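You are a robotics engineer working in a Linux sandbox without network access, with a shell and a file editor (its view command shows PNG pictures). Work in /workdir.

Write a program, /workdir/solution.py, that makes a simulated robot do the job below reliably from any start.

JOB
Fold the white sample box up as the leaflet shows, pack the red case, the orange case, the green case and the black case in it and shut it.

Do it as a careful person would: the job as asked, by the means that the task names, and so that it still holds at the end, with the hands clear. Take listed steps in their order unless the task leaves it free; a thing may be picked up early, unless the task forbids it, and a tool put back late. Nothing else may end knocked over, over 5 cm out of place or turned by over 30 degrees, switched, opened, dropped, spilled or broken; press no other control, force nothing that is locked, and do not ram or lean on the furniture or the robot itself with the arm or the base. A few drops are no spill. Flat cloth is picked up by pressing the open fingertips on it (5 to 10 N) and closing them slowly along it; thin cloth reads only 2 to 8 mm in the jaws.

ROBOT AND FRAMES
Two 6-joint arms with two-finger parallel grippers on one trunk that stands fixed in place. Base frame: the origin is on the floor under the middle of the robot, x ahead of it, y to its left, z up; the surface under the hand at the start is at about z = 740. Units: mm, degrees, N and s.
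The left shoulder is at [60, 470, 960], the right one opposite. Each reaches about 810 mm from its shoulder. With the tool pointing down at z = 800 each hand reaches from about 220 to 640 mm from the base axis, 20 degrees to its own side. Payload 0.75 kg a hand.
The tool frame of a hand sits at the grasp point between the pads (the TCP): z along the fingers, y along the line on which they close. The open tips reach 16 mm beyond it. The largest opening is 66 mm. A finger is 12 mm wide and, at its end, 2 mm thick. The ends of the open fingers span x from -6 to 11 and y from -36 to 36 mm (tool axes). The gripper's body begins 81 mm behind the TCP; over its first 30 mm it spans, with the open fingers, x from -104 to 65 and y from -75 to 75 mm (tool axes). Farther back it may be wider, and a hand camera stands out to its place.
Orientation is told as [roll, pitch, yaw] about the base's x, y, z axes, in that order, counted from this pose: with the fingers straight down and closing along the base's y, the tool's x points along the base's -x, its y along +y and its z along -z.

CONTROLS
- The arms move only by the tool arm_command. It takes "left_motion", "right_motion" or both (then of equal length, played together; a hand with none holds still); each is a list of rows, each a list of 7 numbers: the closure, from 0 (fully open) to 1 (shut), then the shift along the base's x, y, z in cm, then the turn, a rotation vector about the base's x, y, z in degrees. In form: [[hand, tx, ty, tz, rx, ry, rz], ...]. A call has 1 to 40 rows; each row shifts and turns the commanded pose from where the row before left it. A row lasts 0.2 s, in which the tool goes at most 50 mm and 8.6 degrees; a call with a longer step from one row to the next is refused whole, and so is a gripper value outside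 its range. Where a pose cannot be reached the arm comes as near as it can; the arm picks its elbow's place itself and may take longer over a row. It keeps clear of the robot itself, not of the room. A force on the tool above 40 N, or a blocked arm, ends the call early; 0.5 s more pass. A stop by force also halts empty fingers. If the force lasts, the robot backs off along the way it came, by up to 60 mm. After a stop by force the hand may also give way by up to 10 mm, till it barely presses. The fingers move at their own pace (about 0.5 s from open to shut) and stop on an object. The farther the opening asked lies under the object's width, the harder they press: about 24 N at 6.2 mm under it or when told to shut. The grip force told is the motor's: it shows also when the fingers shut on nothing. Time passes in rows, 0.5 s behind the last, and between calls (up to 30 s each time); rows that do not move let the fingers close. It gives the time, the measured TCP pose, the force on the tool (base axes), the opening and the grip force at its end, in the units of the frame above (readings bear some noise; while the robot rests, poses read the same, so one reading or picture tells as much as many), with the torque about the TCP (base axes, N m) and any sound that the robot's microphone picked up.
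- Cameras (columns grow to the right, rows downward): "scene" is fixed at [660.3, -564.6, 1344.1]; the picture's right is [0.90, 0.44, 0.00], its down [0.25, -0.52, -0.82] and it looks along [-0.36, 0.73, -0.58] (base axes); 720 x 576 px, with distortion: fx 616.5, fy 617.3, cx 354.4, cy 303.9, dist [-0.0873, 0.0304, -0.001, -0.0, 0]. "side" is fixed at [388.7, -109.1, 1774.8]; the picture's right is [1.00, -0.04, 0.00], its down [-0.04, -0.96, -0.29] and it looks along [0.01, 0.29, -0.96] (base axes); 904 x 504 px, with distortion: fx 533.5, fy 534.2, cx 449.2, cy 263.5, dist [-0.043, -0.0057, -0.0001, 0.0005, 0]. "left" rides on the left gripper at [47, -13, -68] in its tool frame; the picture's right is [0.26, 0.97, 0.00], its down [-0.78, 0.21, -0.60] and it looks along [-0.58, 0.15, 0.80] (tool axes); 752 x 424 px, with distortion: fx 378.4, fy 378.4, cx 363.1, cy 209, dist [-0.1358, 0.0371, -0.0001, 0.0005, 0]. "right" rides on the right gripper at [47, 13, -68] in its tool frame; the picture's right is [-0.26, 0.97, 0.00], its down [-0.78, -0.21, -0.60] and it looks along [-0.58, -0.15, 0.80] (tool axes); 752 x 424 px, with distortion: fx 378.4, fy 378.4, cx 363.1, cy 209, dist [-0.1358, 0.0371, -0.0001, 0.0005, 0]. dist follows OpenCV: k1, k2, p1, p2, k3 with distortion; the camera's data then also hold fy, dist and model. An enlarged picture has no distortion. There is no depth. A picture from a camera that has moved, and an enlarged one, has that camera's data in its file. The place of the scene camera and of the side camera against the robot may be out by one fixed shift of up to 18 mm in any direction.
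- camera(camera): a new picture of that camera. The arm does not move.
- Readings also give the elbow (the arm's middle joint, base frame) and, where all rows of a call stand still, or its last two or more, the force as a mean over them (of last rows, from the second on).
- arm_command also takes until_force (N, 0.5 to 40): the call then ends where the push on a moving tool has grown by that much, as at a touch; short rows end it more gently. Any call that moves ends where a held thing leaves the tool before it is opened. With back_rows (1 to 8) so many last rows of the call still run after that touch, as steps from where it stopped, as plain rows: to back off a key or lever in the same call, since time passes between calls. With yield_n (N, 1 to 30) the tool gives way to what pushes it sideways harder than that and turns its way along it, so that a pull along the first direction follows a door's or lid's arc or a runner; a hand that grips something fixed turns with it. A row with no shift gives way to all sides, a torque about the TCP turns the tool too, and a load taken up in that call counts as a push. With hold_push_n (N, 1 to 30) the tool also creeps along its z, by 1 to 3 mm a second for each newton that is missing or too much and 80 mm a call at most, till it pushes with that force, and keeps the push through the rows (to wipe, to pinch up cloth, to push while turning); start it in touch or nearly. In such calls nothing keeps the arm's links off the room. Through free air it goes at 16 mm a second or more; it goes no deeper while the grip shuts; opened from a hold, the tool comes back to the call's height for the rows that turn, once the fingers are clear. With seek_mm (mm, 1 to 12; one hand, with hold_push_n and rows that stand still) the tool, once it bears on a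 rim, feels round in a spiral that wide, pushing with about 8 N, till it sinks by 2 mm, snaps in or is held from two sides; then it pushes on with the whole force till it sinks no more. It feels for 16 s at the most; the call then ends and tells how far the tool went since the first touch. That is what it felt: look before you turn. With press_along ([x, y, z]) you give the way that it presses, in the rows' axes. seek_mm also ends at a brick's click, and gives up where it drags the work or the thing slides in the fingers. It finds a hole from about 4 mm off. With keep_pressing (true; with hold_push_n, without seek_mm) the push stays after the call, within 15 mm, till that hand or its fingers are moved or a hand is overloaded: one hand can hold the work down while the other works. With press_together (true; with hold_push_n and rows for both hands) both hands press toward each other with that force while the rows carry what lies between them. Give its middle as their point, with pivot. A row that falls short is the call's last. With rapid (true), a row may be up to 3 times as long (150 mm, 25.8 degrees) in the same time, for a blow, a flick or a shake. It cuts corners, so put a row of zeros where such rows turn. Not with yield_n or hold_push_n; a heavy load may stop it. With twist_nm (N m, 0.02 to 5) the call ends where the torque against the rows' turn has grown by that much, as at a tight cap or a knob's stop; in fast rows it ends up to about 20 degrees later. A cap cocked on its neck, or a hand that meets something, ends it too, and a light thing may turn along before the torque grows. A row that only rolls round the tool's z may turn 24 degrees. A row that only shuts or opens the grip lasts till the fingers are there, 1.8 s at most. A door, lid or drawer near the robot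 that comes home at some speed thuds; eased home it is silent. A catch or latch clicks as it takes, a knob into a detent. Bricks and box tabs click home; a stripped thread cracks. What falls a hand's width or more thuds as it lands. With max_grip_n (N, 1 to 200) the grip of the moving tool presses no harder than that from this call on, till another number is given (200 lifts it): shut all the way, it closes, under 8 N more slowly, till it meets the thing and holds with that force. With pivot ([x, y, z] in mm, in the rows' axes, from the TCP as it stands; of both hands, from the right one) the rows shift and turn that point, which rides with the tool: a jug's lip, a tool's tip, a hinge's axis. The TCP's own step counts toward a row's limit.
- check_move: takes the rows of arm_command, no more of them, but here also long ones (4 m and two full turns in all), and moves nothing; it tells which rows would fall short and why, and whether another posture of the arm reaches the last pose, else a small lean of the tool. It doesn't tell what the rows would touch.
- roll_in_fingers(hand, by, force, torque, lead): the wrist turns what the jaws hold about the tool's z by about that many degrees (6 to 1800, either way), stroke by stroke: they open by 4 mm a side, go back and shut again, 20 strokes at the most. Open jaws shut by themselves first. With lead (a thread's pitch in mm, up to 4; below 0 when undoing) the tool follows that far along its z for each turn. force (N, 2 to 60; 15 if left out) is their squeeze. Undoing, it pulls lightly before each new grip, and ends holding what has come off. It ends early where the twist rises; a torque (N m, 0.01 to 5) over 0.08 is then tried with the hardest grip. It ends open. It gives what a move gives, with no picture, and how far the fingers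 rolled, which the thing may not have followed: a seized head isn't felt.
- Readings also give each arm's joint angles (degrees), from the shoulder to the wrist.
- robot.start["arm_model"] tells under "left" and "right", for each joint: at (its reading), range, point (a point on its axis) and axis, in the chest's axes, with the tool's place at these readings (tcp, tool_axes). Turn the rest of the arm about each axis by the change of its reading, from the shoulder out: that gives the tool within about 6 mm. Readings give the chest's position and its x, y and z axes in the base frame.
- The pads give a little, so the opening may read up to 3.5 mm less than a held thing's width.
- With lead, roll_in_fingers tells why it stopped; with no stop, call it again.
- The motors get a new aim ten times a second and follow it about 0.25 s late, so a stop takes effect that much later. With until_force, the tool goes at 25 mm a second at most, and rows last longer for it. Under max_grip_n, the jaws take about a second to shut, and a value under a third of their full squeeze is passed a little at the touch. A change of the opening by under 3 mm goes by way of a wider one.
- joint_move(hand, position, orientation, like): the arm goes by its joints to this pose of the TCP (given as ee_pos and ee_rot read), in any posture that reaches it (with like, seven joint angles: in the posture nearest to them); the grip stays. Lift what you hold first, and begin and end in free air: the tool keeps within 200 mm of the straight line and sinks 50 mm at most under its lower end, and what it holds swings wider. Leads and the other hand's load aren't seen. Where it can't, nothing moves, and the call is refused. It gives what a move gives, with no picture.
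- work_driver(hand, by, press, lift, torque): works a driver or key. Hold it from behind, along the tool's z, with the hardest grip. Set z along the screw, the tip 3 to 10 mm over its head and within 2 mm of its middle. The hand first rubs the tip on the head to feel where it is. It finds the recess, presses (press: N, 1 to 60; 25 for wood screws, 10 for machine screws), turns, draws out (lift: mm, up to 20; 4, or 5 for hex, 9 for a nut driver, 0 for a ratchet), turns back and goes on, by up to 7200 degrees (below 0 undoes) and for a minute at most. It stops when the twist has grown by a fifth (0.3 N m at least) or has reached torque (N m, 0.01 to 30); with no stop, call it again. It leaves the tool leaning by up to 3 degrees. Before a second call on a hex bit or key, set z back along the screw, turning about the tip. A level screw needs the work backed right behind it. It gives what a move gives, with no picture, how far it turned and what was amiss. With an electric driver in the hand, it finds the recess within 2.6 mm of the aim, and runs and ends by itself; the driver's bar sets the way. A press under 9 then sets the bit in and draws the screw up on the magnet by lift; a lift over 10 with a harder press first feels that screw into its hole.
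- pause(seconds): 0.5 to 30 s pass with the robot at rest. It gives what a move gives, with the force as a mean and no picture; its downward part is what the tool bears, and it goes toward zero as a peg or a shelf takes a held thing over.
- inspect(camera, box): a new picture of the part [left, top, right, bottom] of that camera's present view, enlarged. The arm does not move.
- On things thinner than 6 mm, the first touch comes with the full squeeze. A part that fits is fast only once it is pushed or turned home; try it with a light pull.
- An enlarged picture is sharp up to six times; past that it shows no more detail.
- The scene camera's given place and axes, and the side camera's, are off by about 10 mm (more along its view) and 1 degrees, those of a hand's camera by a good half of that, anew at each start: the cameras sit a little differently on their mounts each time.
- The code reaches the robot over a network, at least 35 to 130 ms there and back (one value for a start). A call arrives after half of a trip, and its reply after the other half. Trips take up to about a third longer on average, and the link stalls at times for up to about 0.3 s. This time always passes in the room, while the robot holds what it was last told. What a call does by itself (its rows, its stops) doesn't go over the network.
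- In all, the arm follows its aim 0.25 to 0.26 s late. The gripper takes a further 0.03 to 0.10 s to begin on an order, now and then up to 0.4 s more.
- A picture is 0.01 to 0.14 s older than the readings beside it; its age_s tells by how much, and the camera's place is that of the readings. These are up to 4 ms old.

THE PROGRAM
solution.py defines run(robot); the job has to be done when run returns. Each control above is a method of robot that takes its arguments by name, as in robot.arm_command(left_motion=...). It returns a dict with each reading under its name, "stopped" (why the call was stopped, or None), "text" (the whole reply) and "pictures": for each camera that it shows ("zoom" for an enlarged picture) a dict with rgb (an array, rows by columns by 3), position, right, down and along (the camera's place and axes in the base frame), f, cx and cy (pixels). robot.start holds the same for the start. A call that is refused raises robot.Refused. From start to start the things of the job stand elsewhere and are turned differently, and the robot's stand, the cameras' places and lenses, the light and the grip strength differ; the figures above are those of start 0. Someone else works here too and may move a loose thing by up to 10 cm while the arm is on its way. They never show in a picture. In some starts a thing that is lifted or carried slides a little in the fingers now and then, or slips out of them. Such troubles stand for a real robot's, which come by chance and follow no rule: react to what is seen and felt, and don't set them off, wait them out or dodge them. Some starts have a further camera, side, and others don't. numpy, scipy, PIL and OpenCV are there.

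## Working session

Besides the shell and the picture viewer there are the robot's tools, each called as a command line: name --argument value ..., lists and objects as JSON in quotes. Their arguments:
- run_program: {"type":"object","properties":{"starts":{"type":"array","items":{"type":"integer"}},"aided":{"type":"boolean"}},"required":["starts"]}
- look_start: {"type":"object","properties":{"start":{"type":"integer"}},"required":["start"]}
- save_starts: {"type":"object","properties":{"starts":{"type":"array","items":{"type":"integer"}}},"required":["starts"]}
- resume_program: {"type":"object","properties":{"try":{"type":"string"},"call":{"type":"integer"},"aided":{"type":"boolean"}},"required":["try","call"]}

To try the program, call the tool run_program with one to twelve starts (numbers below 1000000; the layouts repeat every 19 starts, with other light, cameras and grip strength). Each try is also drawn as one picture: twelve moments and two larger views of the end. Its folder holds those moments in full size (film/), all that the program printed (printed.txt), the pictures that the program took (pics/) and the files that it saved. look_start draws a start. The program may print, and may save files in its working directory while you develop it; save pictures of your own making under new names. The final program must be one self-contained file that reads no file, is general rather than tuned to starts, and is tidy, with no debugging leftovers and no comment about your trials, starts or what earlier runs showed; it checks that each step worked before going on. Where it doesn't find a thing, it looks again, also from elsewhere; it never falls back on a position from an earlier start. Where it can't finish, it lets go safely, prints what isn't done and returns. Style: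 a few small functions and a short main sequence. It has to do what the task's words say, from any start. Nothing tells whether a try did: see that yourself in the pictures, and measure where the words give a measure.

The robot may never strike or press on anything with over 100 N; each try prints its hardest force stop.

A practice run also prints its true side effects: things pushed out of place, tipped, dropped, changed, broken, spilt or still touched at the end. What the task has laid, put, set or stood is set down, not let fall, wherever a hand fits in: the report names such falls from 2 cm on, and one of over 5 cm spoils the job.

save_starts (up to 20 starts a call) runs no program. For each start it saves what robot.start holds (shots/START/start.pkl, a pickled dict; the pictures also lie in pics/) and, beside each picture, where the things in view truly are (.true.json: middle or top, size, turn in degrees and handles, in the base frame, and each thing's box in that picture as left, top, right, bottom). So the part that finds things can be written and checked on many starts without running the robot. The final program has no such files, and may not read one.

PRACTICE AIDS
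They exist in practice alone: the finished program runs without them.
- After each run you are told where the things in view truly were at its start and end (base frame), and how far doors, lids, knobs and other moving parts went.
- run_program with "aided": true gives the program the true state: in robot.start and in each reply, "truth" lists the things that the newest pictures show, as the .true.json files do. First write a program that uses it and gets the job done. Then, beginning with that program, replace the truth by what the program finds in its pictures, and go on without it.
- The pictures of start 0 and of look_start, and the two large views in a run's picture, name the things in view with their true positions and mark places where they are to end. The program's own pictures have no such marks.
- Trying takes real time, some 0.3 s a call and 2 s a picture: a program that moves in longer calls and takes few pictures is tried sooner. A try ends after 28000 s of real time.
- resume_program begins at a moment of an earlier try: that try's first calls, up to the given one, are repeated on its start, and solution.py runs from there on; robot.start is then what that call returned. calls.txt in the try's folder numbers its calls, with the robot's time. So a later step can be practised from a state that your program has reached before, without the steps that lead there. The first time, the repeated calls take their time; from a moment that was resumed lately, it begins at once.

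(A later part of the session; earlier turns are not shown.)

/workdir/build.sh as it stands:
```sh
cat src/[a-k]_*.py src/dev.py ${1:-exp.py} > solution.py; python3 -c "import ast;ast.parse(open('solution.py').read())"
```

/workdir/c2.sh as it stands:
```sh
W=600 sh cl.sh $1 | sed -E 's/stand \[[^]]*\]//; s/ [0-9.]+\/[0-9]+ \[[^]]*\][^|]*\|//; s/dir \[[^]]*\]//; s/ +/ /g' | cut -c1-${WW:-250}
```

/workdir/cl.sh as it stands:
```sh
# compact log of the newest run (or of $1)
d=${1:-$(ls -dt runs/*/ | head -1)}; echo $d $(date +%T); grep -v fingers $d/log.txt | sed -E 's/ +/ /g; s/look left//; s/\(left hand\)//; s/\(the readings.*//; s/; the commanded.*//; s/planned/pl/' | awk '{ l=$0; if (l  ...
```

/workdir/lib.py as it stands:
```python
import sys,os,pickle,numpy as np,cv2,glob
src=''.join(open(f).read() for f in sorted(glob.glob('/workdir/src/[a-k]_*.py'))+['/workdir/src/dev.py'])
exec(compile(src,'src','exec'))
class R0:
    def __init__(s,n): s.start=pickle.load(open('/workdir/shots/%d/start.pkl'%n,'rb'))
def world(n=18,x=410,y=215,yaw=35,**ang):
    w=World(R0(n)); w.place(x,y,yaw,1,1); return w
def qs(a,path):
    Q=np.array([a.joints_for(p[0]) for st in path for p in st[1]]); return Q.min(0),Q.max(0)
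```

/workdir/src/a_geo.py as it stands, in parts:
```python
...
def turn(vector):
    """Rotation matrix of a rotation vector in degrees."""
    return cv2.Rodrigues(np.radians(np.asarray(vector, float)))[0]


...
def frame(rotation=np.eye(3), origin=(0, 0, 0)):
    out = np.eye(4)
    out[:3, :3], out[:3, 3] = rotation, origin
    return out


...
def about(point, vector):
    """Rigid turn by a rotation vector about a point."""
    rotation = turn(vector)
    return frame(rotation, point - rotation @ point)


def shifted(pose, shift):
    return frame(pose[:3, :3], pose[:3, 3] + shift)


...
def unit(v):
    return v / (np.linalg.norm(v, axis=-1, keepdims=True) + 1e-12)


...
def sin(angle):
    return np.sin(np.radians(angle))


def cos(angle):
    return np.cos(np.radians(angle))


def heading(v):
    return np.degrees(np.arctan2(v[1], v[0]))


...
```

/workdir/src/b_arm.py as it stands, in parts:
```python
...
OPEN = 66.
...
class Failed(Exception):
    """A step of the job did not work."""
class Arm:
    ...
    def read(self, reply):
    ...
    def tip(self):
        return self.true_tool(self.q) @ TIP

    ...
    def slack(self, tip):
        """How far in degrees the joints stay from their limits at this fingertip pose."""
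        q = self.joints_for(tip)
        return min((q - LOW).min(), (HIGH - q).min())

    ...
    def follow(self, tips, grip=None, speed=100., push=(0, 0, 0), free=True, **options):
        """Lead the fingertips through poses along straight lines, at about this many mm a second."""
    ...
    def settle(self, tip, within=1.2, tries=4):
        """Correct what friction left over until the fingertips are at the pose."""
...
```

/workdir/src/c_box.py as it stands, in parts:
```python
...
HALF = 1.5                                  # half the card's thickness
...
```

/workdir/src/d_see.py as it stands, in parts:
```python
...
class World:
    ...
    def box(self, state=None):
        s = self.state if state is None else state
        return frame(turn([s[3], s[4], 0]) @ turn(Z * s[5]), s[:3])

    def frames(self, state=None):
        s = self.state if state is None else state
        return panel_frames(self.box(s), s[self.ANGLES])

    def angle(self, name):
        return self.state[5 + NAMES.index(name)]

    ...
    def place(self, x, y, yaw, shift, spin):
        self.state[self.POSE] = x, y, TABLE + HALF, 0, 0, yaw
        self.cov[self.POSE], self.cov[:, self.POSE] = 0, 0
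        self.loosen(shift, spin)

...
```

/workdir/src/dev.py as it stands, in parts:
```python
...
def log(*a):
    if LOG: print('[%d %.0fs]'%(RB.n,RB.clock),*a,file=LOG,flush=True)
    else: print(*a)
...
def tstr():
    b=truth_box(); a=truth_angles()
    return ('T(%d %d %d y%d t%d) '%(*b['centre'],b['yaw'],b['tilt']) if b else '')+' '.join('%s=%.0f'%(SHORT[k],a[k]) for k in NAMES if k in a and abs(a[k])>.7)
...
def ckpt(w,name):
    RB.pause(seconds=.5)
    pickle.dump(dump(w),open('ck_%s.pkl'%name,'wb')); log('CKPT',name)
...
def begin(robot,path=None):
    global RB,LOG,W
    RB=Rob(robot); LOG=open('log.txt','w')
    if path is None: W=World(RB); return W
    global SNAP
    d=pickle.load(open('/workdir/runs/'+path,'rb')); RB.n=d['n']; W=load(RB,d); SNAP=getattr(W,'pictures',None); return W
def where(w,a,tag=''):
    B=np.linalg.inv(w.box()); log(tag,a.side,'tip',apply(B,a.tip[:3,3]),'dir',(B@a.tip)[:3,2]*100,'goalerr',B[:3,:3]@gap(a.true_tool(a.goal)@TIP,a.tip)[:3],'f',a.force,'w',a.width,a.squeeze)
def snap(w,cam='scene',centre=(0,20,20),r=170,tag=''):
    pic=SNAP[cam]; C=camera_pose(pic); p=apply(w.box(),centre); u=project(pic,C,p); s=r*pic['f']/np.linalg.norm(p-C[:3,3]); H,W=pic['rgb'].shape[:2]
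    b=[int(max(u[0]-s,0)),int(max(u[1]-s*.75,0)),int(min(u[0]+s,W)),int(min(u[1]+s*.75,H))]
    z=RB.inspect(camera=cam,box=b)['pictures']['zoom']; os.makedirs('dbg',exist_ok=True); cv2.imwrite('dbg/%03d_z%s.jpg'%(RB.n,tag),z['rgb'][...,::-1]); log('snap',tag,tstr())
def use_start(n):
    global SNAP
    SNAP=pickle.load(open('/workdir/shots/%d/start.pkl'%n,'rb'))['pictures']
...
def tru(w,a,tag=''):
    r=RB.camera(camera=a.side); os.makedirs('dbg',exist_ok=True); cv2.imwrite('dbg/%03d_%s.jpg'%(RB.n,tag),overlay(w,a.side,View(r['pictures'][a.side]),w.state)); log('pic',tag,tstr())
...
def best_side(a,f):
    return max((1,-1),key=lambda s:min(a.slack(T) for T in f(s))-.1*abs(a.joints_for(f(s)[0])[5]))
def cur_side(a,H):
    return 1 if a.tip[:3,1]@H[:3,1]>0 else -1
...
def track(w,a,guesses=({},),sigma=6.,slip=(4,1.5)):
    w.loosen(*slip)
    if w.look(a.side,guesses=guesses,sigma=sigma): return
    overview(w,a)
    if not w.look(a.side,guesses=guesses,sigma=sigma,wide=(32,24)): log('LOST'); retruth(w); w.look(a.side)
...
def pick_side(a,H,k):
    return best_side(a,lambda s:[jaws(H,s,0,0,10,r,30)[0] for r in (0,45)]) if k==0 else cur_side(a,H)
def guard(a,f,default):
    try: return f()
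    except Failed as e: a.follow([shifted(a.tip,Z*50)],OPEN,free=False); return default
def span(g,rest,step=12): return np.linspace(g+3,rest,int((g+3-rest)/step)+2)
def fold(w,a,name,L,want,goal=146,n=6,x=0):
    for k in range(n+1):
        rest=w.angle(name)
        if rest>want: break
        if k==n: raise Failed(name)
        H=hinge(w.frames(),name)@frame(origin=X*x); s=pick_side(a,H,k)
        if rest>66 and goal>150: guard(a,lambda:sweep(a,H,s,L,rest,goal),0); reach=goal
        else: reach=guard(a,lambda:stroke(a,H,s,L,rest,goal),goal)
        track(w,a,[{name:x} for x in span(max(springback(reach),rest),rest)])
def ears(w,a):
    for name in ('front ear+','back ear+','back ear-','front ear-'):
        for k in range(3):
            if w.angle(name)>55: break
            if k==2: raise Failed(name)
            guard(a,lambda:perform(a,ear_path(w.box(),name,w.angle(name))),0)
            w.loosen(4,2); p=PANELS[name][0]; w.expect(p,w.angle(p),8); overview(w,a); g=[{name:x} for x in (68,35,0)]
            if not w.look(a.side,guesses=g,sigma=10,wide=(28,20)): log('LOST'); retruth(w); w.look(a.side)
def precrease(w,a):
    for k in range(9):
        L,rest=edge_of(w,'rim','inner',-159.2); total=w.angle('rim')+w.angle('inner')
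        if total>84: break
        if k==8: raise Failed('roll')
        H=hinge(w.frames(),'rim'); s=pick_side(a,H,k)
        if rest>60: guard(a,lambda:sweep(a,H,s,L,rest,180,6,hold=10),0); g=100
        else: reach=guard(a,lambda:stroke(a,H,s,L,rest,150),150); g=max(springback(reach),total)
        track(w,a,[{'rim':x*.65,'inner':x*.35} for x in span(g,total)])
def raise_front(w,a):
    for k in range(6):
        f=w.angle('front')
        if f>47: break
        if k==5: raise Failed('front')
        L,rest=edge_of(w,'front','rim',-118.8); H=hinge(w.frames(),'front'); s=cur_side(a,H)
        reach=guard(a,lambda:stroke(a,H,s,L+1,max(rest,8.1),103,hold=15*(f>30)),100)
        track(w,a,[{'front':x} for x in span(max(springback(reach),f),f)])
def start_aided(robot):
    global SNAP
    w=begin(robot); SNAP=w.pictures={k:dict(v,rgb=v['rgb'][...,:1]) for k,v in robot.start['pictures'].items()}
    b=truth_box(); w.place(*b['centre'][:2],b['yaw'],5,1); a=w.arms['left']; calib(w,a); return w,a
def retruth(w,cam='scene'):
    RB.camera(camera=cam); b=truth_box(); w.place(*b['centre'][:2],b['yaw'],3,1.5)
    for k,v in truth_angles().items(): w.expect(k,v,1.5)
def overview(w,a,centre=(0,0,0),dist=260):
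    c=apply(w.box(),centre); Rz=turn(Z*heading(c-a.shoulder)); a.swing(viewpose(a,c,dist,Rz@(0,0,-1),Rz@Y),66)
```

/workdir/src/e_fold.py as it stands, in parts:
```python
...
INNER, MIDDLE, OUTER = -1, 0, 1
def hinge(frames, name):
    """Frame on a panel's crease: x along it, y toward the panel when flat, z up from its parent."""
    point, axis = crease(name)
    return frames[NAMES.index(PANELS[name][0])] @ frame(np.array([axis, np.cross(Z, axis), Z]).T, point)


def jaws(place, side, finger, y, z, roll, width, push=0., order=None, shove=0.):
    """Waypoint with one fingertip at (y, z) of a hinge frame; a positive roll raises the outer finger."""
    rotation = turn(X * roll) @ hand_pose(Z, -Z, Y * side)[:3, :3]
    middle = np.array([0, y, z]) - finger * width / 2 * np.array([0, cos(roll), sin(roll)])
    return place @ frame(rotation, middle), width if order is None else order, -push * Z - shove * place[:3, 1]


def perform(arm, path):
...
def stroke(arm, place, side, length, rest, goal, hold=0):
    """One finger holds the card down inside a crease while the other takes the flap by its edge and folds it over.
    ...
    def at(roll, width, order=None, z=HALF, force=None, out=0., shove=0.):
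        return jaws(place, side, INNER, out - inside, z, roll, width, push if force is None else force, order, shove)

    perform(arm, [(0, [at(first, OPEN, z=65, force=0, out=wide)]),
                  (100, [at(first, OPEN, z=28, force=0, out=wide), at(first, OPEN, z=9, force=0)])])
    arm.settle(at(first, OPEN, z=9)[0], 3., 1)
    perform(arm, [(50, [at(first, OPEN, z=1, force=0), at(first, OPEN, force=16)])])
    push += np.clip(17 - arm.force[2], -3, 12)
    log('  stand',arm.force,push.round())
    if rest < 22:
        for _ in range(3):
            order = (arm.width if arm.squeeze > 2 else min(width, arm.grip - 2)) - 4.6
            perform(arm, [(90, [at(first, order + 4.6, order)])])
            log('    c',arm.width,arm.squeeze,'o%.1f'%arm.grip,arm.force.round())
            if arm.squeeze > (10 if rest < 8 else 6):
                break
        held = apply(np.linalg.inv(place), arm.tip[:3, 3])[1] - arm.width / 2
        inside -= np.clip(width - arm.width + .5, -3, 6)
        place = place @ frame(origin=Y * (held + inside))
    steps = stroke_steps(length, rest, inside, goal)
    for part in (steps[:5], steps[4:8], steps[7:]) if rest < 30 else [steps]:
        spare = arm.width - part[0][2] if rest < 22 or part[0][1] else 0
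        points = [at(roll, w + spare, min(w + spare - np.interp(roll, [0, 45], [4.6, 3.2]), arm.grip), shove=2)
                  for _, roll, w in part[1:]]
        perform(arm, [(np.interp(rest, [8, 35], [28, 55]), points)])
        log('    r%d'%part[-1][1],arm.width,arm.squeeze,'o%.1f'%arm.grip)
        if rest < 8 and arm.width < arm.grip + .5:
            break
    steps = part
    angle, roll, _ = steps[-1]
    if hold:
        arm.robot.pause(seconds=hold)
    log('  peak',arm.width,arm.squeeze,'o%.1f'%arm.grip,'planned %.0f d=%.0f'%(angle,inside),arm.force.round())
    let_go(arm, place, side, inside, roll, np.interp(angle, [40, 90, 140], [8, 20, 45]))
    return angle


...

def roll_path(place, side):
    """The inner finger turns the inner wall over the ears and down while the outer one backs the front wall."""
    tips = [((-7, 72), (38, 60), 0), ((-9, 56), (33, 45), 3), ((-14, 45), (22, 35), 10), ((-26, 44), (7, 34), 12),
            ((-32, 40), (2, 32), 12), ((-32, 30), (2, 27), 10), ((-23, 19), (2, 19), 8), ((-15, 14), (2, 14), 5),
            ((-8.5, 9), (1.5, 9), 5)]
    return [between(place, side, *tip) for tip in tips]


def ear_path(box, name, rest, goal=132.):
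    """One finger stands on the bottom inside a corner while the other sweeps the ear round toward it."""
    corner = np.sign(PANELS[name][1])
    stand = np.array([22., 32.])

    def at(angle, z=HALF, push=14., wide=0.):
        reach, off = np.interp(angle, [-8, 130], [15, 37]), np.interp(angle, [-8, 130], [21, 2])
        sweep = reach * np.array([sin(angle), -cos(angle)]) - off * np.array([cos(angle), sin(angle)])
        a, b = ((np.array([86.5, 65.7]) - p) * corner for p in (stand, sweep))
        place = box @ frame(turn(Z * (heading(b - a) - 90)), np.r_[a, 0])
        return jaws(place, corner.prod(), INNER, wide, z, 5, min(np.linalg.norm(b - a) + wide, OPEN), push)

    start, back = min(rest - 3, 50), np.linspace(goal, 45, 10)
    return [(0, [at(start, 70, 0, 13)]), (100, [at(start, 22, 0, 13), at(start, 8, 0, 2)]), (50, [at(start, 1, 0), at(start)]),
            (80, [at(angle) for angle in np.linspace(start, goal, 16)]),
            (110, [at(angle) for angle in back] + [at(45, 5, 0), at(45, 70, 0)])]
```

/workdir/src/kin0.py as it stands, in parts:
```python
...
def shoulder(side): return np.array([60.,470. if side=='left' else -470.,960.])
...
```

```bash
cd /workdir && python3 - <<'E'
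import re
s=open('src/e_fold.py').read()
a=s.index('def roll_path'); b=s.index('def ear_path')
s=s[:a]+'''def roll_path(place, side, front, rim, inner):
    """The inner finger turns the inner wall over the ears and down while the outer one backs the front wall."""
    def at(wall, top, bend, clear=0., push=0., load=0.):
        def ray(angle, length):
            return length * np.array([cos(angle), sin(angle)])
        slope = wall + bend
        a = ray(wall, 43.1) + ray(wall + top, 6.7) + ray(slope, np.interp(bend, [100, 180], [24, 28])) + ray(slope - 90, HALF + clear)
        roll = max(wall - 90, -24)
        width = (ray(wall - 90, 1) @ (ray(wall - 90, HALF + clear / 3) - a)) / cos(wall - 90 - roll)
        return jaws(place, side, INNER, *a, roll, width, push, max(width - load, 0))

    first = rim + inner
    steps = [at(np.interp(k, [0, .3, 1], [front, max(front, 68), 90]), np.interp(k, [.5, 1], [rim, max(rim, 64)]),
                first + (180 - first) * k, push=4) for k in np.linspace(0, 1, 11)]
    return [at(front, rim, first, 35), at(front, rim, first, 8)] + steps + [at(90, 90, 180, push=6, load=10)]


'''+s[b:]
open('src/e_fold.py','w').write(s)
E
cat > exp.py <<'E'
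def rollover(w,a,pics=True):
    H=hinge(w.frames(),'front'); P=roll_path(H,cur_side(a,H),*(w.angle(n) for n in('front','rim','inner')))
    perform(a,[(0,P[:1]),(100,P[1:2])]); a.settle(P[1][0],1.5,2)
    for k in range(2,len(P),2):
        perform(a,[(30,P[k:k+2])]); where(w,a,'p%d'%k); snap(w,centre=(0,-60,30),r=120,tag='p%d'%k)
    a.follow([a.tip],35); a.follow([shifted(a.tip,Z*70)],OPEN); snap(w,centre=(0,-60,30),r=120,tag='r')
def main(robot):
    w=begin(robot,'057_start18/ck_d.pkl'); use_start(18); a=w.arms['left']; retruth(w); log(tstr())
    raise_front(w,a); rollover(w,a)
E
sh build.sh && python3 -c "
from lib import *
w=world(18,410,215,35); a=w.arms['left']; H=hinge(w.frames(),'front')
for p in roll_path(H,1,60,10,92):
  T=np.linalg.inv(H)@p[0]; print(T[1:3,3],round(p[1],1),T[1:3,2],a.slack(p[0]).round())
"
```

```text
[33.1 76.5] 45.7 [-0.4 -0.9] -10.0
[18.  53.8] 31.0 [-0.4 -0.9] -3.0
[13.6 47.1] 26.7 [-0.4 -0.9] -0.0
[ 9.7 44. ] 26.3 [-0.4 -0.9] 1.0
[ 6.4 40.7] 25.4 [-0.4 -0.9] 2.0
[ 3.8 37.6] 24.1 [-0.4 -0.9] 6.0
[ 1.6 34.6] 22.4 [-0.3 -0.9] 10.0
[-0.1 31.6] 20.2 [-0.3 -1. ] 13.0
[-1.7 28.6] 18.9 [-0.2 -1. ] 16.0
[-2.9 25.6] 17.0 [-0.2 -1. ] 18.0
[-3.4 22.7] 14.8 [-0.1 -1. ] 20.0
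[-3.4 20.2] 12.1 [-0.1 -1. ] 22.0
[-3. 18.] 9.0 [ 0. -1.] 24.0
[-3.3 15.1] 0 [ 0. -1.] 24.0
```

resume_program --try "057_start18" --call 105 --aided true

```text
start 18: the program ran to its end; ended at 322 s after 57 calls; force stops 2, the hardest at 44 N; side effects: none; picture: runs/058_start18/film.png
truly, at the start (base frame, mm): white sample box middle [404.0, 214.0, 741.0], turned 31.0 degrees; case middle [617.0, 96.0, 748.0], turned -80.0 degrees; white sample box inside top [403.0, 216.0, 743.0], turned 31.0 degrees; case middle [542.0, -77.0, 748.0], turned 33.0 degrees; case middle [657.0, -128.0, 748.0], turned 2.0 degrees; case middle [413.0, -58.0, 748.0], turned -4.0 degrees; white sample box left side middle [311.0, 158.0, 741.0], turned to 0.0 degrees (shut 90.0, open 0.0); white sample box front wall middle [451.0, 137.0, 741.0], turned to -0.0 degrees (shut 90.0, open 0.0); white sample box left front ear middle [360.0, 79.0, 741.0], turned to -0.0 degrees (shut 90.0, open 0.0); white sample box wall top middle [464.0, 116.0, 741.0], turned to -0.0 degrees (shut 90.0, open 0.0); white sample box back wall middle [356.0, 292.0, 741.0], turned to -0.0 degrees (shut 90.0, open 0.0); white sample box left back ear middle [265.0, 235.0, 741.0], turned to 0.0 degrees (shut 90.0, open 0.0); white sample box inner wall middle [477.0, 95.0, 741.0], turned to 0.0 degrees (shut 90.0, open 0.0); white sample box right side middle [496.0, 271.0, 741.0], turned to 0.0 degrees (shut 90.0, open 0.0); white sample box right front ear middle [544.0, 191.0, 741.0], turned to -0.0 degrees (shut 90.0, open 0.0); white sample box right back ear middle [449.0, 347.0, 741.0], turned to 0.0 degrees (shut 90.0, open 0.0)
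truly, at the end (base frame, mm): white sample box middle [356.0, 243.0, 742.0], turned 31.0 degrees; case middle [617.0, 96.0, 748.0], turned -80.0 degrees; white sample box inside top [355.0, 245.0, 743.0], turned 31.0 degrees; case middle [542.0, -77.0, 748.0], turned 33.0 degrees; case middle [657.0, -128.0, 748.0], turned 2.0 degrees; case middle [413.0, -58.0, 748.0], turned -4.0 degrees; white sample box wall top middle [415.0, 144.0, 742.0], turned to 1.8 degrees (shut 90.0, open 0.0); white sample box front wall middle [403.0, 165.0, 742.0], turned to 0.2 degrees (shut 90.0, open 0.0); white sample box inner wall middle [428.0, 123.0, 746.0], turned to 9.6 degrees (shut 90.0, open 0.0); white sample box right front ear middle [496.0, 219.0, 742.0], turned to 0.4 degrees (shut 90.0, open 0.0); white sample box left front ear middle [311.0, 108.0, 742.0], turned to 0.4 degrees (shut 90.0, open 0.0); white sample box right side middle [449.0, 299.0, 742.0], turned to 0.2 degrees (shut 90.0, open 0.0); white sample box left side middle [263.0, 187.0, 742.0], turned to 0.3 degrees (shut 90.0, open 0.0); white sample box back wall middle [309.0, 321.0, 742.0], turned to -0.1 degrees (shut 90.0, open 0.0); white sample box right back ear middle [402.0, 376.0, 742.0], turned to 0.4 degrees (shut 90.0, open 0.0); white sample box left back ear middle [217.0, 265.0, 742.0], turned to 0.2 degrees (shut 90.0, open 0.0)
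truly, parts that move: white sample box left side turns from 90 (shut) to 0 (open) degrees: 0 at the start, 0 to 0.3 on the way, 0.3 at the end; white sample box front wall turns from 90 (shut) to 0 (open) degrees: -0 at the start, -2.6 to 0.9 on the way, 0.2 at the end; white sample box left front ear turns from 90 (shut) to 0 (open) degrees: -0 at the start, -0 to 0.5 on the way, 0.4 at the end; white sample box wall top turns from 90 (shut) to 0 (open) degrees: -0 at the start, -1.8 to 16.3 on the way, 1.8 at the end; white sample box back wall turns from 90 (shut) to 0 (open) degrees: -0 at the start, -0.4 to 0.5 on the way, -0.1 at the end; white sample box left back ear turns from 90 (shut) to 0 (open) degrees: 0 at the start, 0 to 0.3 on the way, 0.2 at the end; white sample box inner wall turns from 90 (shut) to 0 (open) degrees: 0 at the start, -0.1 to 27.7 on the way, 9.6 at the end; white sample box right side turns from 90 (shut) to 0 (open) degrees: 0 at the start, -0.1 to 0.2 on the way, 0.2 at the end
```

```bash
cd /workdir && sh c2.sh | tail -50
```

```text
runs/058_start18/ 21:54:09
 RESYNC left [ 22.1 -5.4 54.5 -21.1 -16.3 0.8];[106 0s] T(393 188 741 y31 t0) F=1 rim=4 in=16
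 28.0; c 57.2 2.8 o56.2 [ 18. -19. 18.]; c 54.2 4.2 o52.6 [ 17. -18. 18.]; c 50.7 3.9 o49.6 [ 17. -18. 18.]; r16 44.0 0.0 o46.3; r28 37.7 0.0 o39.8; r48 31.2 0.0 o33.4; peak 31.2 0.0 o33.4 pl 57 d=5 [ 6. -10. 22.];[118 235s] T(386 200 742 y31 t0) rim
 24.0; c 57.6 4.2 o56.2 [ 16. -16. 18.]; c 54.1 4.3 o53.0 [ 15. -16. 17.]; c 51.4 3.7 o49.5 [ 15. -16. 17.]; r16 44.9 0.1 o47.0; r28 39.0 0.1 o40.7; r48 32.4 0.1 o34.7; peak 32.4 0.1 o34.7 pl 57 d=4 [ 4. -5. 22.];[129 258s] T(377 213 742 y31 t0) rim=
 22.0; c 56.5 1.3 o56.2 [ 13. -14. 18.]; c 50.5 3.1 o49.6 [ 14. -16. 16.]; c 46.4 2.5 o45.9 [ 12. -13. 17.]; r16 40.4 0.0 o42.0; r28 34.0 0.0 o36.2; r48 27.6 0.0 o29.7; peak 27.6 0.0 o29.7 pl 57 d=4 [ 9. -8. 17.];[140 279s] T(368 225 742 y31 t0) rim=
 26.0; c 56.6 3.1 o56.2 [ 15. -14. 19.]; c 52.8 2.9 o52.0 [ 16. -17. 19.]; c 49.1 4.0 o48.2 [ 16. -16. 18.]; r16 43.6 0.0 o44.7; r28 37.3 0.0 o39.4; r48 31.8 0.0 o33.0; peak 31.8 0.0 o33.0 pl 57 d=4 [ 4. -6. 21.];[151 301s] T(363 233 742 y31 t0) rim=
 25.0; c 57.1 2.6 o56.2 [ 11. -13. 19.]; c 53.0 3.7 o52.5 [ 16. -16. 18.]; c 49.3 3.8 o48.4 [ 15. -18. 19.]; r16 43.7 0.0 o44.9; r28 37.8 0.0 o39.5; r48 31.4 0.1 o33.5; peak 31.4 0.1 o33.5 pl 57 d=4 [ 6. -6. 22.];[162 322s] T(356 243 742 y31 t0) rim=
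 ERR File "solution.py", line 940, in raise_front if k==5: raise Failed('front') ^^^^^^^^^^^^^^^^^^^^^ <run_path>.Failed: front ;
```

```bash
cd /workdir && python3 - <<'E'
s=open('src/dev.py').read()
s+='''STATION=np.array([395.,225.])
def drag(w,a,p,yaw,move,spin,width=66,push=15):
    B=w.box(); P=B@frame(turn(Z*yaw),(*p,0)); move=np.r_[move,0]
    def at(k,z,f,s): return jaws(shifted(about(P[:3,3],Z*spin*k)@P,move*k),s,0,0,z,0,width,f)
    s=best_side(a,lambda s:[at(k,HALF,0,s)[0] for k in (0,1)]); pull=unit(move)*min(6,np.linalg.norm(move)/3)
    n=int(abs(spin)/15)+1
    perform(a,[(0,[at(0,70,0,s)]),(100,[at(0,9,0,s)]),(50,[at(0,1,0,s),at(0,HALF,push,s)]),(80,[(T,g,f+pull) for T,g,f in (at(k,HALF,push,s) for k in np.linspace(.1,1,n+1))]+[at(1,HALF,push,s)])])
    M=a.tip[:3,3]-P[:3,3]; M[2]=0
    perform(a,[(100,[at(1,4,0,s),at(1,70,0,s)])]); E=shifted(about(P[:3,3],Z*spin)@B,M); w.place(*E[:2,3],heading(E[:,0]),3,1+abs(spin)/8)
    overview(w,a); track(w,a)
def recentre(w,a,target=STATION,within=22):
    d=target-w.state[:2]
    if np.linalg.norm(d)>within: log('drag',d); drag(w,a,(0,0),heading(w.box()[:2,3]-a.shoulder[:2])-w.state[5],d,0,30)
def rollover(w,a,pics=True):
    H=hinge(w.frames(),'front'); P=roll_path(H,cur_side(a,H),*(w.angle(n) for n in('front','rim','inner')))
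    perform(a,[(0,P[:1]),(100,P[1:2])]); a.settle(P[1][0],1.5,2)
    for k in range(2,len(P),2):
        perform(a,[(30,P[k:k+2])]); where(w,a,'p%d'%k); snap(w,centre=(0,-60,30),r=120,tag='p%d'%k)
    a.follow([a.tip],35); a.follow([shifted(a.tip,Z*70)],OPEN); snap(w,centre=(0,-60,30),r=120,tag='r')
'''
s=s.replace("        if k==n: raise Failed(name)\n","        if k==n: raise Failed(name)\n        if centre: recentre(w,a)\n").replace("goal=146,n=6,x=0)","goal=146,n=8,x=0,centre=True)")
s=s.replace("            if k==2: raise Failed(name)\n","            if k==2: raise Failed(name)\n            recentre(w,a)\n")
s=s.replace("        if k==8: raise Failed('roll')\n","        if k==8: raise Failed('roll')\n        recentre(w,a,within=35)\n")
s=s.replace("        if k==5: raise Failed('front')\n","        if k==5: raise Failed('front')\n        recentre(w,a,within=35)\n")
s=s.replace("max(rest,8.1),103,hold=15*(f>30)),100)","max(rest,8.1),103,hold=15*(f>30)),100)").replace("s=cur_side(a,H)\n        reach=guard(a,lambda:stroke(a,H,s,L+1","s=pick_side(a,H,0)\n        reach=guard(a,lambda:stroke(a,H,s,L+1")
s=s.replace("    except Failed as e: a.follow(","    except Failed as e: log('FAIL',e); a.follow(")
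s=s.replace("if k==0 else cur_side(a,H)","")
open('src/dev.py','w').write(s)
s=open('src/e_fold.py').read()
s=s.replace("    log('  stand',arm.force,push.round())\n","").replace("            log('    c',arm.width,arm.squeeze,'o%.1f'%arm.grip,arm.force.round())\n","").replace("        log('    r%d'%part[-1][1],arm.width,arm.squeeze,'o%.1f'%arm.grip)\n","").replace("    log('  peak',arm.width,arm.squeeze,'o%.1f'%arm.grip,'planned %.0f d=%.0f'%(angle,inside),arm.force.round())\n","")
open('src/e_fold.py','w').write(s)
E
cat > exp.py <<'E'
def main(robot):
    w,a=start_aided(robot)
    drag(w,a,(108,0),0,(0,0),50-w.state[5])
    fold(w,a,'side+',42.8,73); fold(w,a,'side-',42.8,73); ckpt(w,'a')
    ears(w,a); ckpt(w,'b')
    precrease(w,a); ckpt(w,'c'); raise_front(w,a); recentre(w,a,STATION+(-25,18),15); ckpt(w,'d')
    rollover(w,a); overview(w,a); tru(w,a,'end')
E
sh build.sh;  N=3 python3 mock.py 18; cat cl.sh
```

```text
[133 274s] snap r T(404 214 741 y31 t0) 
[135 278s] pic end T(404 214 741 y31 t0) 

# compact log of the newest run (or of $1)
d=${1:-$(ls -dt runs/*/ | head -1)}; echo $d $(date +%T); grep -v fingers $d/log.txt | sed -E 's/ +/ /g; s/look left//; s/\(left hand\)//; s/\(the readings.*//; s/; the commanded.*//; s/planned/pl/' | awk '{ l=$0; if (l !~ /T\(|CKPT/) sub(/^\[[0-9]+ [0-9]+s\]/,"",l); if ($0 ~ /T\(|CKPT/) print l; else printf "%s;", l }' | cut -c1-${W:-330}
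```

run_program --starts '[18,10]' --aided true

```text
start 18: the program ran to its end; ended at 601 s after 272 calls; force stops 2, the hardest at 46 N; side effects: sample box inner is still touched; picture: runs/059_start18/film.png
truly, at the start (base frame, mm): white sample box middle [404.0, 214.0, 741.0], turned 31.0 degrees; case middle [617.0, 96.0, 748.0], turned -80.0 degrees; white sample box inside top [403.0, 216.0, 743.0], turned 31.0 degrees; case middle [542.0, -77.0, 748.0], turned 33.0 degrees; case middle [657.0, -128.0, 748.0], turned 2.0 degrees; case middle [413.0, -58.0, 748.0], turned -4.0 degrees; white sample box left side middle [311.0, 158.0, 741.0], turned to 0.0 degrees (shut 90.0, open 0.0); white sample box front wall middle [451.0, 137.0, 741.0], turned to -0.0 degrees (shut 90.0, open 0.0); white sample box left front ear middle [360.0, 79.0, 741.0], turned to -0.0 degrees (shut 90.0, open 0.0); white sample box wall top middle [464.0, 116.0, 741.0], turned to -0.0 degrees (shut 90.0, open 0.0); white sample box back wall middle [356.0, 292.0, 741.0], turned to -0.0 degrees (shut 90.0, open 0.0); white sample box left back ear middle [265.0, 235.0, 741.0], turned to 0.0 degrees (shut 90.0, open 0.0); white sample box inner wall middle [477.0, 95.0, 741.0], turned to 0.0 degrees (shut 90.0, open 0.0); white sample box right side middle [496.0, 271.0, 741.0], turned to 0.0 degrees (shut 90.0, open 0.0); white sample box right front ear middle [544.0, 191.0, 741.0], turned to -0.0 degrees (shut 90.0, open 0.0); white sample box right back ear middle [449.0, 347.0, 741.0], turned to 0.0 degrees (shut 90.0, open 0.0)
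truly, at the end (base frame, mm): white sample box middle [364.0, 259.0, 742.0], turned 12.0 degrees; case middle [617.0, 96.0, 748.0], turned -80.0 degrees; white sample box inside top [364.0, 261.0, 743.0], turned 12.0 degrees; case middle [542.0, -77.0, 748.0], turned 33.0 degrees; case middle [657.0, -128.0, 748.0], turned 2.0 degrees; case middle [413.0, -58.0, 748.0], turned -4.0 degrees; white sample box inner wall middle [378.0, 190.0, 784.0], turned to 22.8 degrees (shut 90.0, open 0.0); white sample box wall top middle [383.0, 167.0, 777.0], turned to 92.2 degrees (shut 90.0, open 0.0); white sample box front wall middle [381.0, 178.0, 758.0], turned to 50.9 degrees (shut 90.0, open 0.0); white sample box right front ear middle [436.0, 207.0, 764.0], turned to 90.2 degrees (shut 90.0, open 0.0); white sample box left front ear middle [286.0, 148.0, 759.0], turned to -8.3 degrees (shut 90.0, open 0.0); white sample box right side middle [449.0, 277.0, 763.0], turned to 88.6 degrees (shut 90.0, open 0.0); white sample box left side middle [270.0, 239.0, 761.0], turned to 64.1 degrees (shut 90.0, open 0.0); white sample box right back ear middle [412.0, 346.0, 764.0], turned to 66.5 degrees (shut 90.0, open 0.0); white sample box left back ear middle [275.0, 317.0, 771.0], turned to 68.4 degrees (shut 90.0, open 0.0); white sample box back wall middle [345.0, 348.0, 742.0], turned to -0.2 degrees (shut 90.0, open 0.0)
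truly, parts that move: white sample box left side turns from 90 (shut) to 0 (open) degrees: 0 at the start, 0 to 145.9 on the way, 64.1 at the end; white sample box front wall turns from 90 (shut) to 0 (open) degrees: -0 at the start, -0.3 to 87.2 on the way, 50.9 at the end; white sample box left front ear turns from 90 (shut) to 0 (open) degrees: -0 at the start, -18.3 to 0.2 on the way, -8.3 at the end; white sample box wall top turns from 90 (shut) to 0 (open) degrees: -0 at the start, -0 to 136.6 on the way, 92.2 at the end; white sample box back wall turns from 90 (shut) to 0 (open) degrees: -0 at the start, -1 to 0.2 on the way, -0.2 at the end; white sample box left back ear turns from 90 (shut) to 0 (open) degrees: 0 at the start, -18.3 to 136.8 on the way, 68.4 at the end; white sample box inner wall turns from 90 (shut) to 0 (open) degrees: 0 at the start, -1.3 to 40.7 on the way, 22.8 at the end; white sample box right side turns from 90 (shut) to 0 (open) degrees: 0 at the start, 0 to 139.6 on the way, 88.6 at the end

start 10: the program ran to its end; ended at 323 s after 132 calls; force stops 0; side effects: none; picture: runs/059_start10/film.png
truly, at the start (base frame, mm): white sample box middle [362.0, 224.0, 741.0], turned 41.0 degrees; case middle [480.0, -24.0, 748.0], turned -53.0 degrees; white sample box inside top [361.0, 225.0, 743.0], turned 41.0 degrees; case middle [525.0, -98.0, 748.0], turned -70.0 degrees; case middle [630.0, -169.0, 748.0], turned 17.0 degrees; case middle [606.0, 70.0, 748.0], turned 88.0 degrees; white sample box right side middle [444.0, 295.0, 741.0], turned to 0.0 degrees (shut 90.0, open 0.0); white sample box right front ear middle [505.0, 225.0, 741.0], turned to -0.0 degrees (shut 90.0, open 0.0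); white sample box right back ear middle [385.0, 363.0, 741.0], turned to 0.0 degrees (shut 90.0, open 0.0); white sample box front wall middle [422.0, 155.0, 741.0], turned to -0.0 degrees (shut 90.0, open 0.0); white sample box wall top middle [438.0, 137.0, 741.0], turned to -0.0 degrees (shut 90.0, open 0.0); box leaflet middle [622.0, 428.0, 873.0], turned -49.0 degrees; white sample box back wall middle [303.0, 293.0, 741.0], turned to -0.0 degrees (shut 90.0, open 0.0); white sample box inner wall middle [454.0, 118.0, 741.0], turned to 0.0 degrees (shut 90.0, open 0.0); white sample box right lid wing middle [319.0, 424.0, 741.0], turned to 0.0 degrees (shut 90.0, open 0.0); white sample box left side middle [281.0, 153.0, 741.0], turned to 0.0 degrees (shut 90.0, open 0.0)
truly, at the end (base frame, mm): white sample box middle [378.0, 230.0, 741.0], turned 39.0 degrees; case middle [480.0, -24.0, 748.0], turned -53.0 degrees; white sample box inside top [377.0, 231.0, 743.0], turned 39.0 degrees; case middle [525.0, -98.0, 748.0], turned -70.0 degrees; case middle [630.0, -169.0, 748.0], turned 17.0 degrees; case middle [606.0, 70.0, 748.0], turned 88.0 degrees; white sample box left back ear middle [276.0, 242.0, 769.0], turned to 70.6 degrees (shut 90.0, open 0.0); white sample box left side middle [305.0, 171.0, 762.0], turned to 71.3 degrees (shut 90.0, open 0.0); white sample box right back ear middle [387.0, 331.0, 769.0], turned to 72.4 degrees (shut 90.0, open 0.0); white sample box back wall middle [321.0, 300.0, 742.0], turned to 0.0 degrees (shut 90.0, open 0.0); white sample box left front ear middle [372.0, 124.0, 770.0], turned to 62.2 degrees (shut 90.0, open 0.0); white sample box right side middle [450.0, 288.0, 762.0], turned to 71.1 degrees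 (shut 90.0, open 0.0); white sample box right front ear middle [480.0, 214.0, 770.0], turned to 67.1 degrees (shut 90.0, open 0.0); white sample box front wall middle [435.0, 159.0, 742.0], turned to 0.1 degrees (shut 90.0, open 0.0); white sample box lid middle [267.0, 367.0, 742.0], turned to -0.0 degrees (shut 90.0, open 0.0); white sample box wall top middle [450.0, 140.0, 742.0], turned to 0.5 degrees (shut 90.0, open 0.0)
truly, parts that move: white sample box right side turns from 90 (shut) to 0 (open) degrees: 0 at the start, 0 to 139.9 on the way, 71.1 at the end; white sample box right front ear turns from 90 (shut) to 0 (open) degrees: -0 at the start, -10.6 to 132.1 on the way, 67.1 at the end; white sample box right back ear turns from 90 (shut) to 0 (open) degrees: 0 at the start, -10.6 to 141.9 on the way, 72.4 at the end; white sample box front wall turns from 90 (shut) to 0 (open) degrees: -0 at the start, -0 to 0.6 on the way, 0.1 at the end; white sample box wall top turns from 90 (shut) to 0 (open) degrees: -0 at the start, -0 to 0.7 on the way, 0.5 at the end; white sample box back wall turns from 90 (shut) to 0 (open) degrees: -0 at the start, -0 to 0.2 on the way, 0 at the end; white sample box inner wall turns from 90 (shut) to 0 (open) degrees: 0 at the start, 0 to 0 on the way, 0 at the end; white sample box right lid wing turns from 90 (shut) to 0 (open) degrees: 0 at the start, 0 to 0.1 on the way, 0.1 at the end
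```

```bash
cd /workdir && for d in $(ls -dt runs/*/ | head -2); do sh c2.sh $d | tail -42; done
```

```text
[17 29s] T(402 210 742 y33 t0) 
[27 48s] T(405 213 742 y33 t0) s+=25
[36 64s] T(390 207 741 y33 t0) s+=35
[43 82s] T(387 206 741 y34 t0) s+=71
 !! stopped in row 28 : the held thing left the tool;[51 100s] T(384 205 741 y33 t0) s+=78
[60 114s] T(381 205 742 y32 t0) s+=78
[68 127s] T(378 203 741 y32 t0) s+=77 s-=4
 drag [16.8 18. ];[75 137s] T(392 220 741 y32 t0) s+=77 s-=4
[85 155s] T(389 220 741 y31 t0) s+=77 s-=29
[93 171s] T(402 228 741 y30 t0) s+=77 s-=41
[99 189s] T(406 228 741 y29 t0) s+=77 s-=72
[105 205s] T(406 227 741 y29 t0) s+=77 s-=78 fe-=-5 be-=-5
[106 207s] CKPT a
[113 229s] T(399 240 742 y24 t0) s+=76 s-=78 fe+=67 fe-=-5 be-=-5
[120 251s] T(399 242 741 y24 t0) s+=76 s-=78 fe+=66 fe-=-5 be+=68 be-=-5
[127 275s] T(397 228 741 y14 t0) s+=76 s-=75 fe+=66 fe-=-5 be+=68 be-=70
 FAIL the left arm cannot reach that far;[131 291s] T(397 228 741 y14 t0) s+=76 s-=75 fe+=66 fe-=-5 be+=68 be-=70
[132 294s] CKPT b
[142 311s] T(395 227 742 y14 t0) s+=76 s-=75 fe+=66 fe-=-5 be+=68 be-=70 rim=14 in=-1
[152 331s] T(393 236 742 y14 t0) s+=76 s-=75 fe+=66 fe-=-5 be+=68 be-=70 rim=22 in=-1
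[161 347s] T(389 246 742 y14 t0) s+=76 s-=75 fe+=66 fe-=-5 be+=68 be-=70 rim=28
[169 363s] T(384 258 742 y14 t0) s+=76 s-=75 fe+=66 fe-=-5 be+=67 be-=69 rim=32 in=2
 drag [ 8.7 -36.7];[176 374s] T(387 226 741 y14 t0) s+=76 s-=75 fe+=66 fe-=-5 be+=67 be-=69
[182 390s] T(384 242 742 y13 t0) s+=76 s-=75 fe+=67 fe-=-5 be+=67 be-=69 rim=44 in=20
 sweep 21.2 14.6 20.0 d -45;[190 419s] T(379 255 742 y12 t0) s+=75 s-=75 fe+=67 fe-=-6 be+=67 be-=69 rim=81 in=20
[192 423s] T(379 255 742 y12 t0) s+=75 s-=75 fe+=67 fe-=-6 be+=67 be-=69 rim=81 in=20
[193 429s] CKPT c
 drag [ 14.4 -33.9];[200 438s] T(389 226 742 y12 t0) s+=75 s-=75 fe+=67 fe-=-6 be+=67 be-=69 in=20
 !! stopped in row 15 : the force on the tool passed its limit at 40 N ; FAIL the left arm was stopped in row 15 : the force on the tool passed its limit at 40 N ;[209 454s] T(385 239 742 y11 t0) s+=75 s-=69 fe+=67 fe-=-10 be+=67 be-=69 F=25 rim=81 i
[218 473s] T(379 262 742 y12 t0) s+=78 s-=64 fe+=67 fe-=-9 be+=67 be-=69 F=30 rim=81 in=16
[226 503s] T(371 281 742 y14 t0) s+=76 s-=66 fe+=67 fe-=-9 be+=67 be-=69 F=32 rim=81 in=16
[228 506s] T(371 281 742 y14 t0) s+=76 s-=66 fe+=67 fe-=-9 be+=67 be-=69 F=32 rim=81 in=16
 drag [ 22.5 -59.7];[235 517s] T(389 228 741 y13 t0) s+=76 s-=66 fe-=-9 be+=67 be-=69 F=31 rim=81 in=16
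[243 547s] T(385 238 741 y13 t0) s+=77 s-=61 fe+=77 fe-=-7 be+=67 be-=68 F=51 rim=68 in=16
[251 576s] T(378 256 742 y13 t0) s+=71 s-=61 fe+=78 fe-=-7 be+=66 be-=68 F=56 rim=66 in=14
 drag [-14.8 -5.8];[258 586s] T(366 248 741 y12 t0) s+=71 s-=61 fe+=78 fe-=-7 be+=66 be-=68 F=53 rim=70 in=16
[259 588s] CKPT d
 p2 left tip [ -1.7 -79.6 40.2] goalerr [-1.7 1.5 -7. ] f [ 8.3 -9.5 4.4] w 32.6 0.7;[265 594s] snap p2 T(365 249 741 y12 t0) s+=80 s-=61 fe+=99 fe-=-7 be+=66 be-=68 F=56 rim=87 in=20
 p4 left tip [ -2.1 -71.9 36.9] goalerr [-2.1 -1.9 -2.3] f [ 11.2 -14.5 10. ] w 31.4 2.0;[267 596s] snap p4 T(365 251 741 y12 t0) s+=88 s-=61 fe+=114 fe-=-7 be+=66 be-=68 F=60 rim=93 in=21
 p6 left tip [ -1.9 -69.2 38.2] goalerr [-1.8 -4. 6.8] f [ 6.4 -10.6 19.3] w 30.8 11.8;[269 598s] snap p6 T(364 253 741 y12 t0) s+=88 s-=61 fe+=121 fe-=-7 be+=66 be-=68 F=62 rim=88 in=27
 p8 left tip [ -0.9 -71.1 40.5] goalerr [-0.9 -7.4 16.2] f [ 1. -6. 33.4] w 26.4 16.2;[271 600s] snap p8 T(365 252 743 y12 t1) s+=89 s-=63 fe+=114 fe-=-6 be+=66 be-=68 F=61 rim=88 in=27 bk=-1
 !! stopped in row 5 : the force on the tool passed its limit at 46 N ; ERR row = self.send(rows, **options) File "solution.py", line 231, in send raise Failed(f'the {self.side} arm was {stop}') <run_path>.Failed: the left arm was stopped in row 5 : 
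runs/059_start10/ 22:16:39
[2 2s] T(362 224 741 y41 t0) 
[4 6s] T(362 224 741 y41 t0) 
[6 12s] T(362 224 741 y41 t0) 
[8 15s] T(362 224 741 y41 t0) 
 [-0. 0.4 0.1 -0.6 -1.3 1.1 -0. -0. -1.1 0.8 1.7 0.5 5.4 -5. 0.1 0.2 0.6];[15 29s] T(361 223 741 y41 t0) 
 drag [25.8 4.3];[22 38s] T(380 229 741 y42 t0) 
[32 57s] T(381 230 742 y43 t0) s+=25
 !! stopped in row 10 : the held thing left the tool;[41 75s] T(374 224 741 y43 t0) s+=50
[48 93s] T(371 225 741 y44 t0) s+=72 fe+=-1 be+=-1
[54 110s] T(370 226 741 y44 t0) s+=77
[65 135s] T(368 225 741 y44 t0) s+=76 s-=24
[73 152s] T(377 236 741 y44 t0) s+=76 s-=37
 !! stopped in row 28 : the held thing left the tool;[81 170s] T(379 237 741 y44 t0) s+=76 s-=73
 !! stopped in row 1 : the held thing left the tool;[89 188s] T(381 239 741 y44 t0) s+=76 s-=77
[90 190s] CKPT a
[97 214s] T(371 247 741 y39 t0) s+=74 s-=77 fe+=68
 drag [ 16.1 -19.8];[104 226s] T(384 225 742 y39 t0) s+=74 s-=77 fe+=68
[111 246s] T(384 229 741 y40 t0) s+=71 s-=77 fe+=67 be+=73
[118 270s] T(385 228 741 y39 t0) s+=71 s-=74 fe+=67 be+=73 be-=71
[125 297s] T(381 229 741 y39 t0) s+=71 s-=73 fe+=67 fe-=59 be+=72 be-=71
[132 323s] T(378 230 741 y39 t0) s+=71 s-=71 fe+=67 fe-=62 be+=72 be-=71
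 ERR File "solution.py", line 920, in ears if k==2: raise Failed(name) ^^^^^^^^^^^^^^^^^^ <run_path>.Failed: front ear- ;
```

```bash
cd /workdir && grep -E "^\[(125|132|118) " runs/059_start10/log.txt | cut -c1-200; grep -E "^\[(127|131) " runs/059_start18/log.txt | cut -c1-200; python3 -c "
import cv2,numpy as np
f=['runs/059_start10/dbg/132_left.jpg','runs/059_start18/dbg/131_left.jpg','runs/059_start18/dbg/258_left.jpg','runs/059_start18/dbg/269_zp6.jpg']
I=[cv2.resize(cv2.imread(x),(752,424)) for x in f]
cv2.imwrite('v/m.png',np.vstack([np.hstack(I[:2]),np.hstack(I[2:])]))"
```

```text
[118 270s] look left 0.83/270 [392.4 227.9  39.9] s+=72 s-=74 fe+=67 be+=72 be-=68 | T(385 228 741 y39 t0) s+=71 s-=74 fe+=67 be+=73 be-=71
[125 297s] look left 0.82/262 [388.4 229.2  39.7] s+=72 s-=73 fe+=67 be+=73 be-=68 | T(381 229 741 y39 t0) s+=71 s-=73 fe+=67 fe-=59 be+=72 be-=71
[132 323s] look left 0.84/258 [385.  229.8  39.4] s+=72 s-=71 fe+=67 be+=73 be-=68 | T(378 230 741 y39 t0) s+=71 s-=71 fe+=67 fe-=62 be+=72 be-=71
[132 323s] ERR   File "solution.py", line 920, in ears     if k==2: raise Failed(name)              ^^^^^^^^^^^^^^^^^^ <run_path>.Failed: front ear- 
[127 275s] look left 0.79/307 [398.2 232.6  14.6] s+=76 s-=75 fe+=67 fe-=-5 be+=68 be-=68 | T(397 228 741 y14 t0) s+=76 s-=75 fe+=66 fe-=-5 be+=68 be-=70
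[131 291s] look left 0.82/299 [398.3 232.9  14.5] s+=76 s-=75 fe+=66 fe-=68 be+=68 be-=68 | T(397 228 741 y14 t0) s+=76 s-=75 fe+=66 fe-=-5 be+=68 be-=70
```

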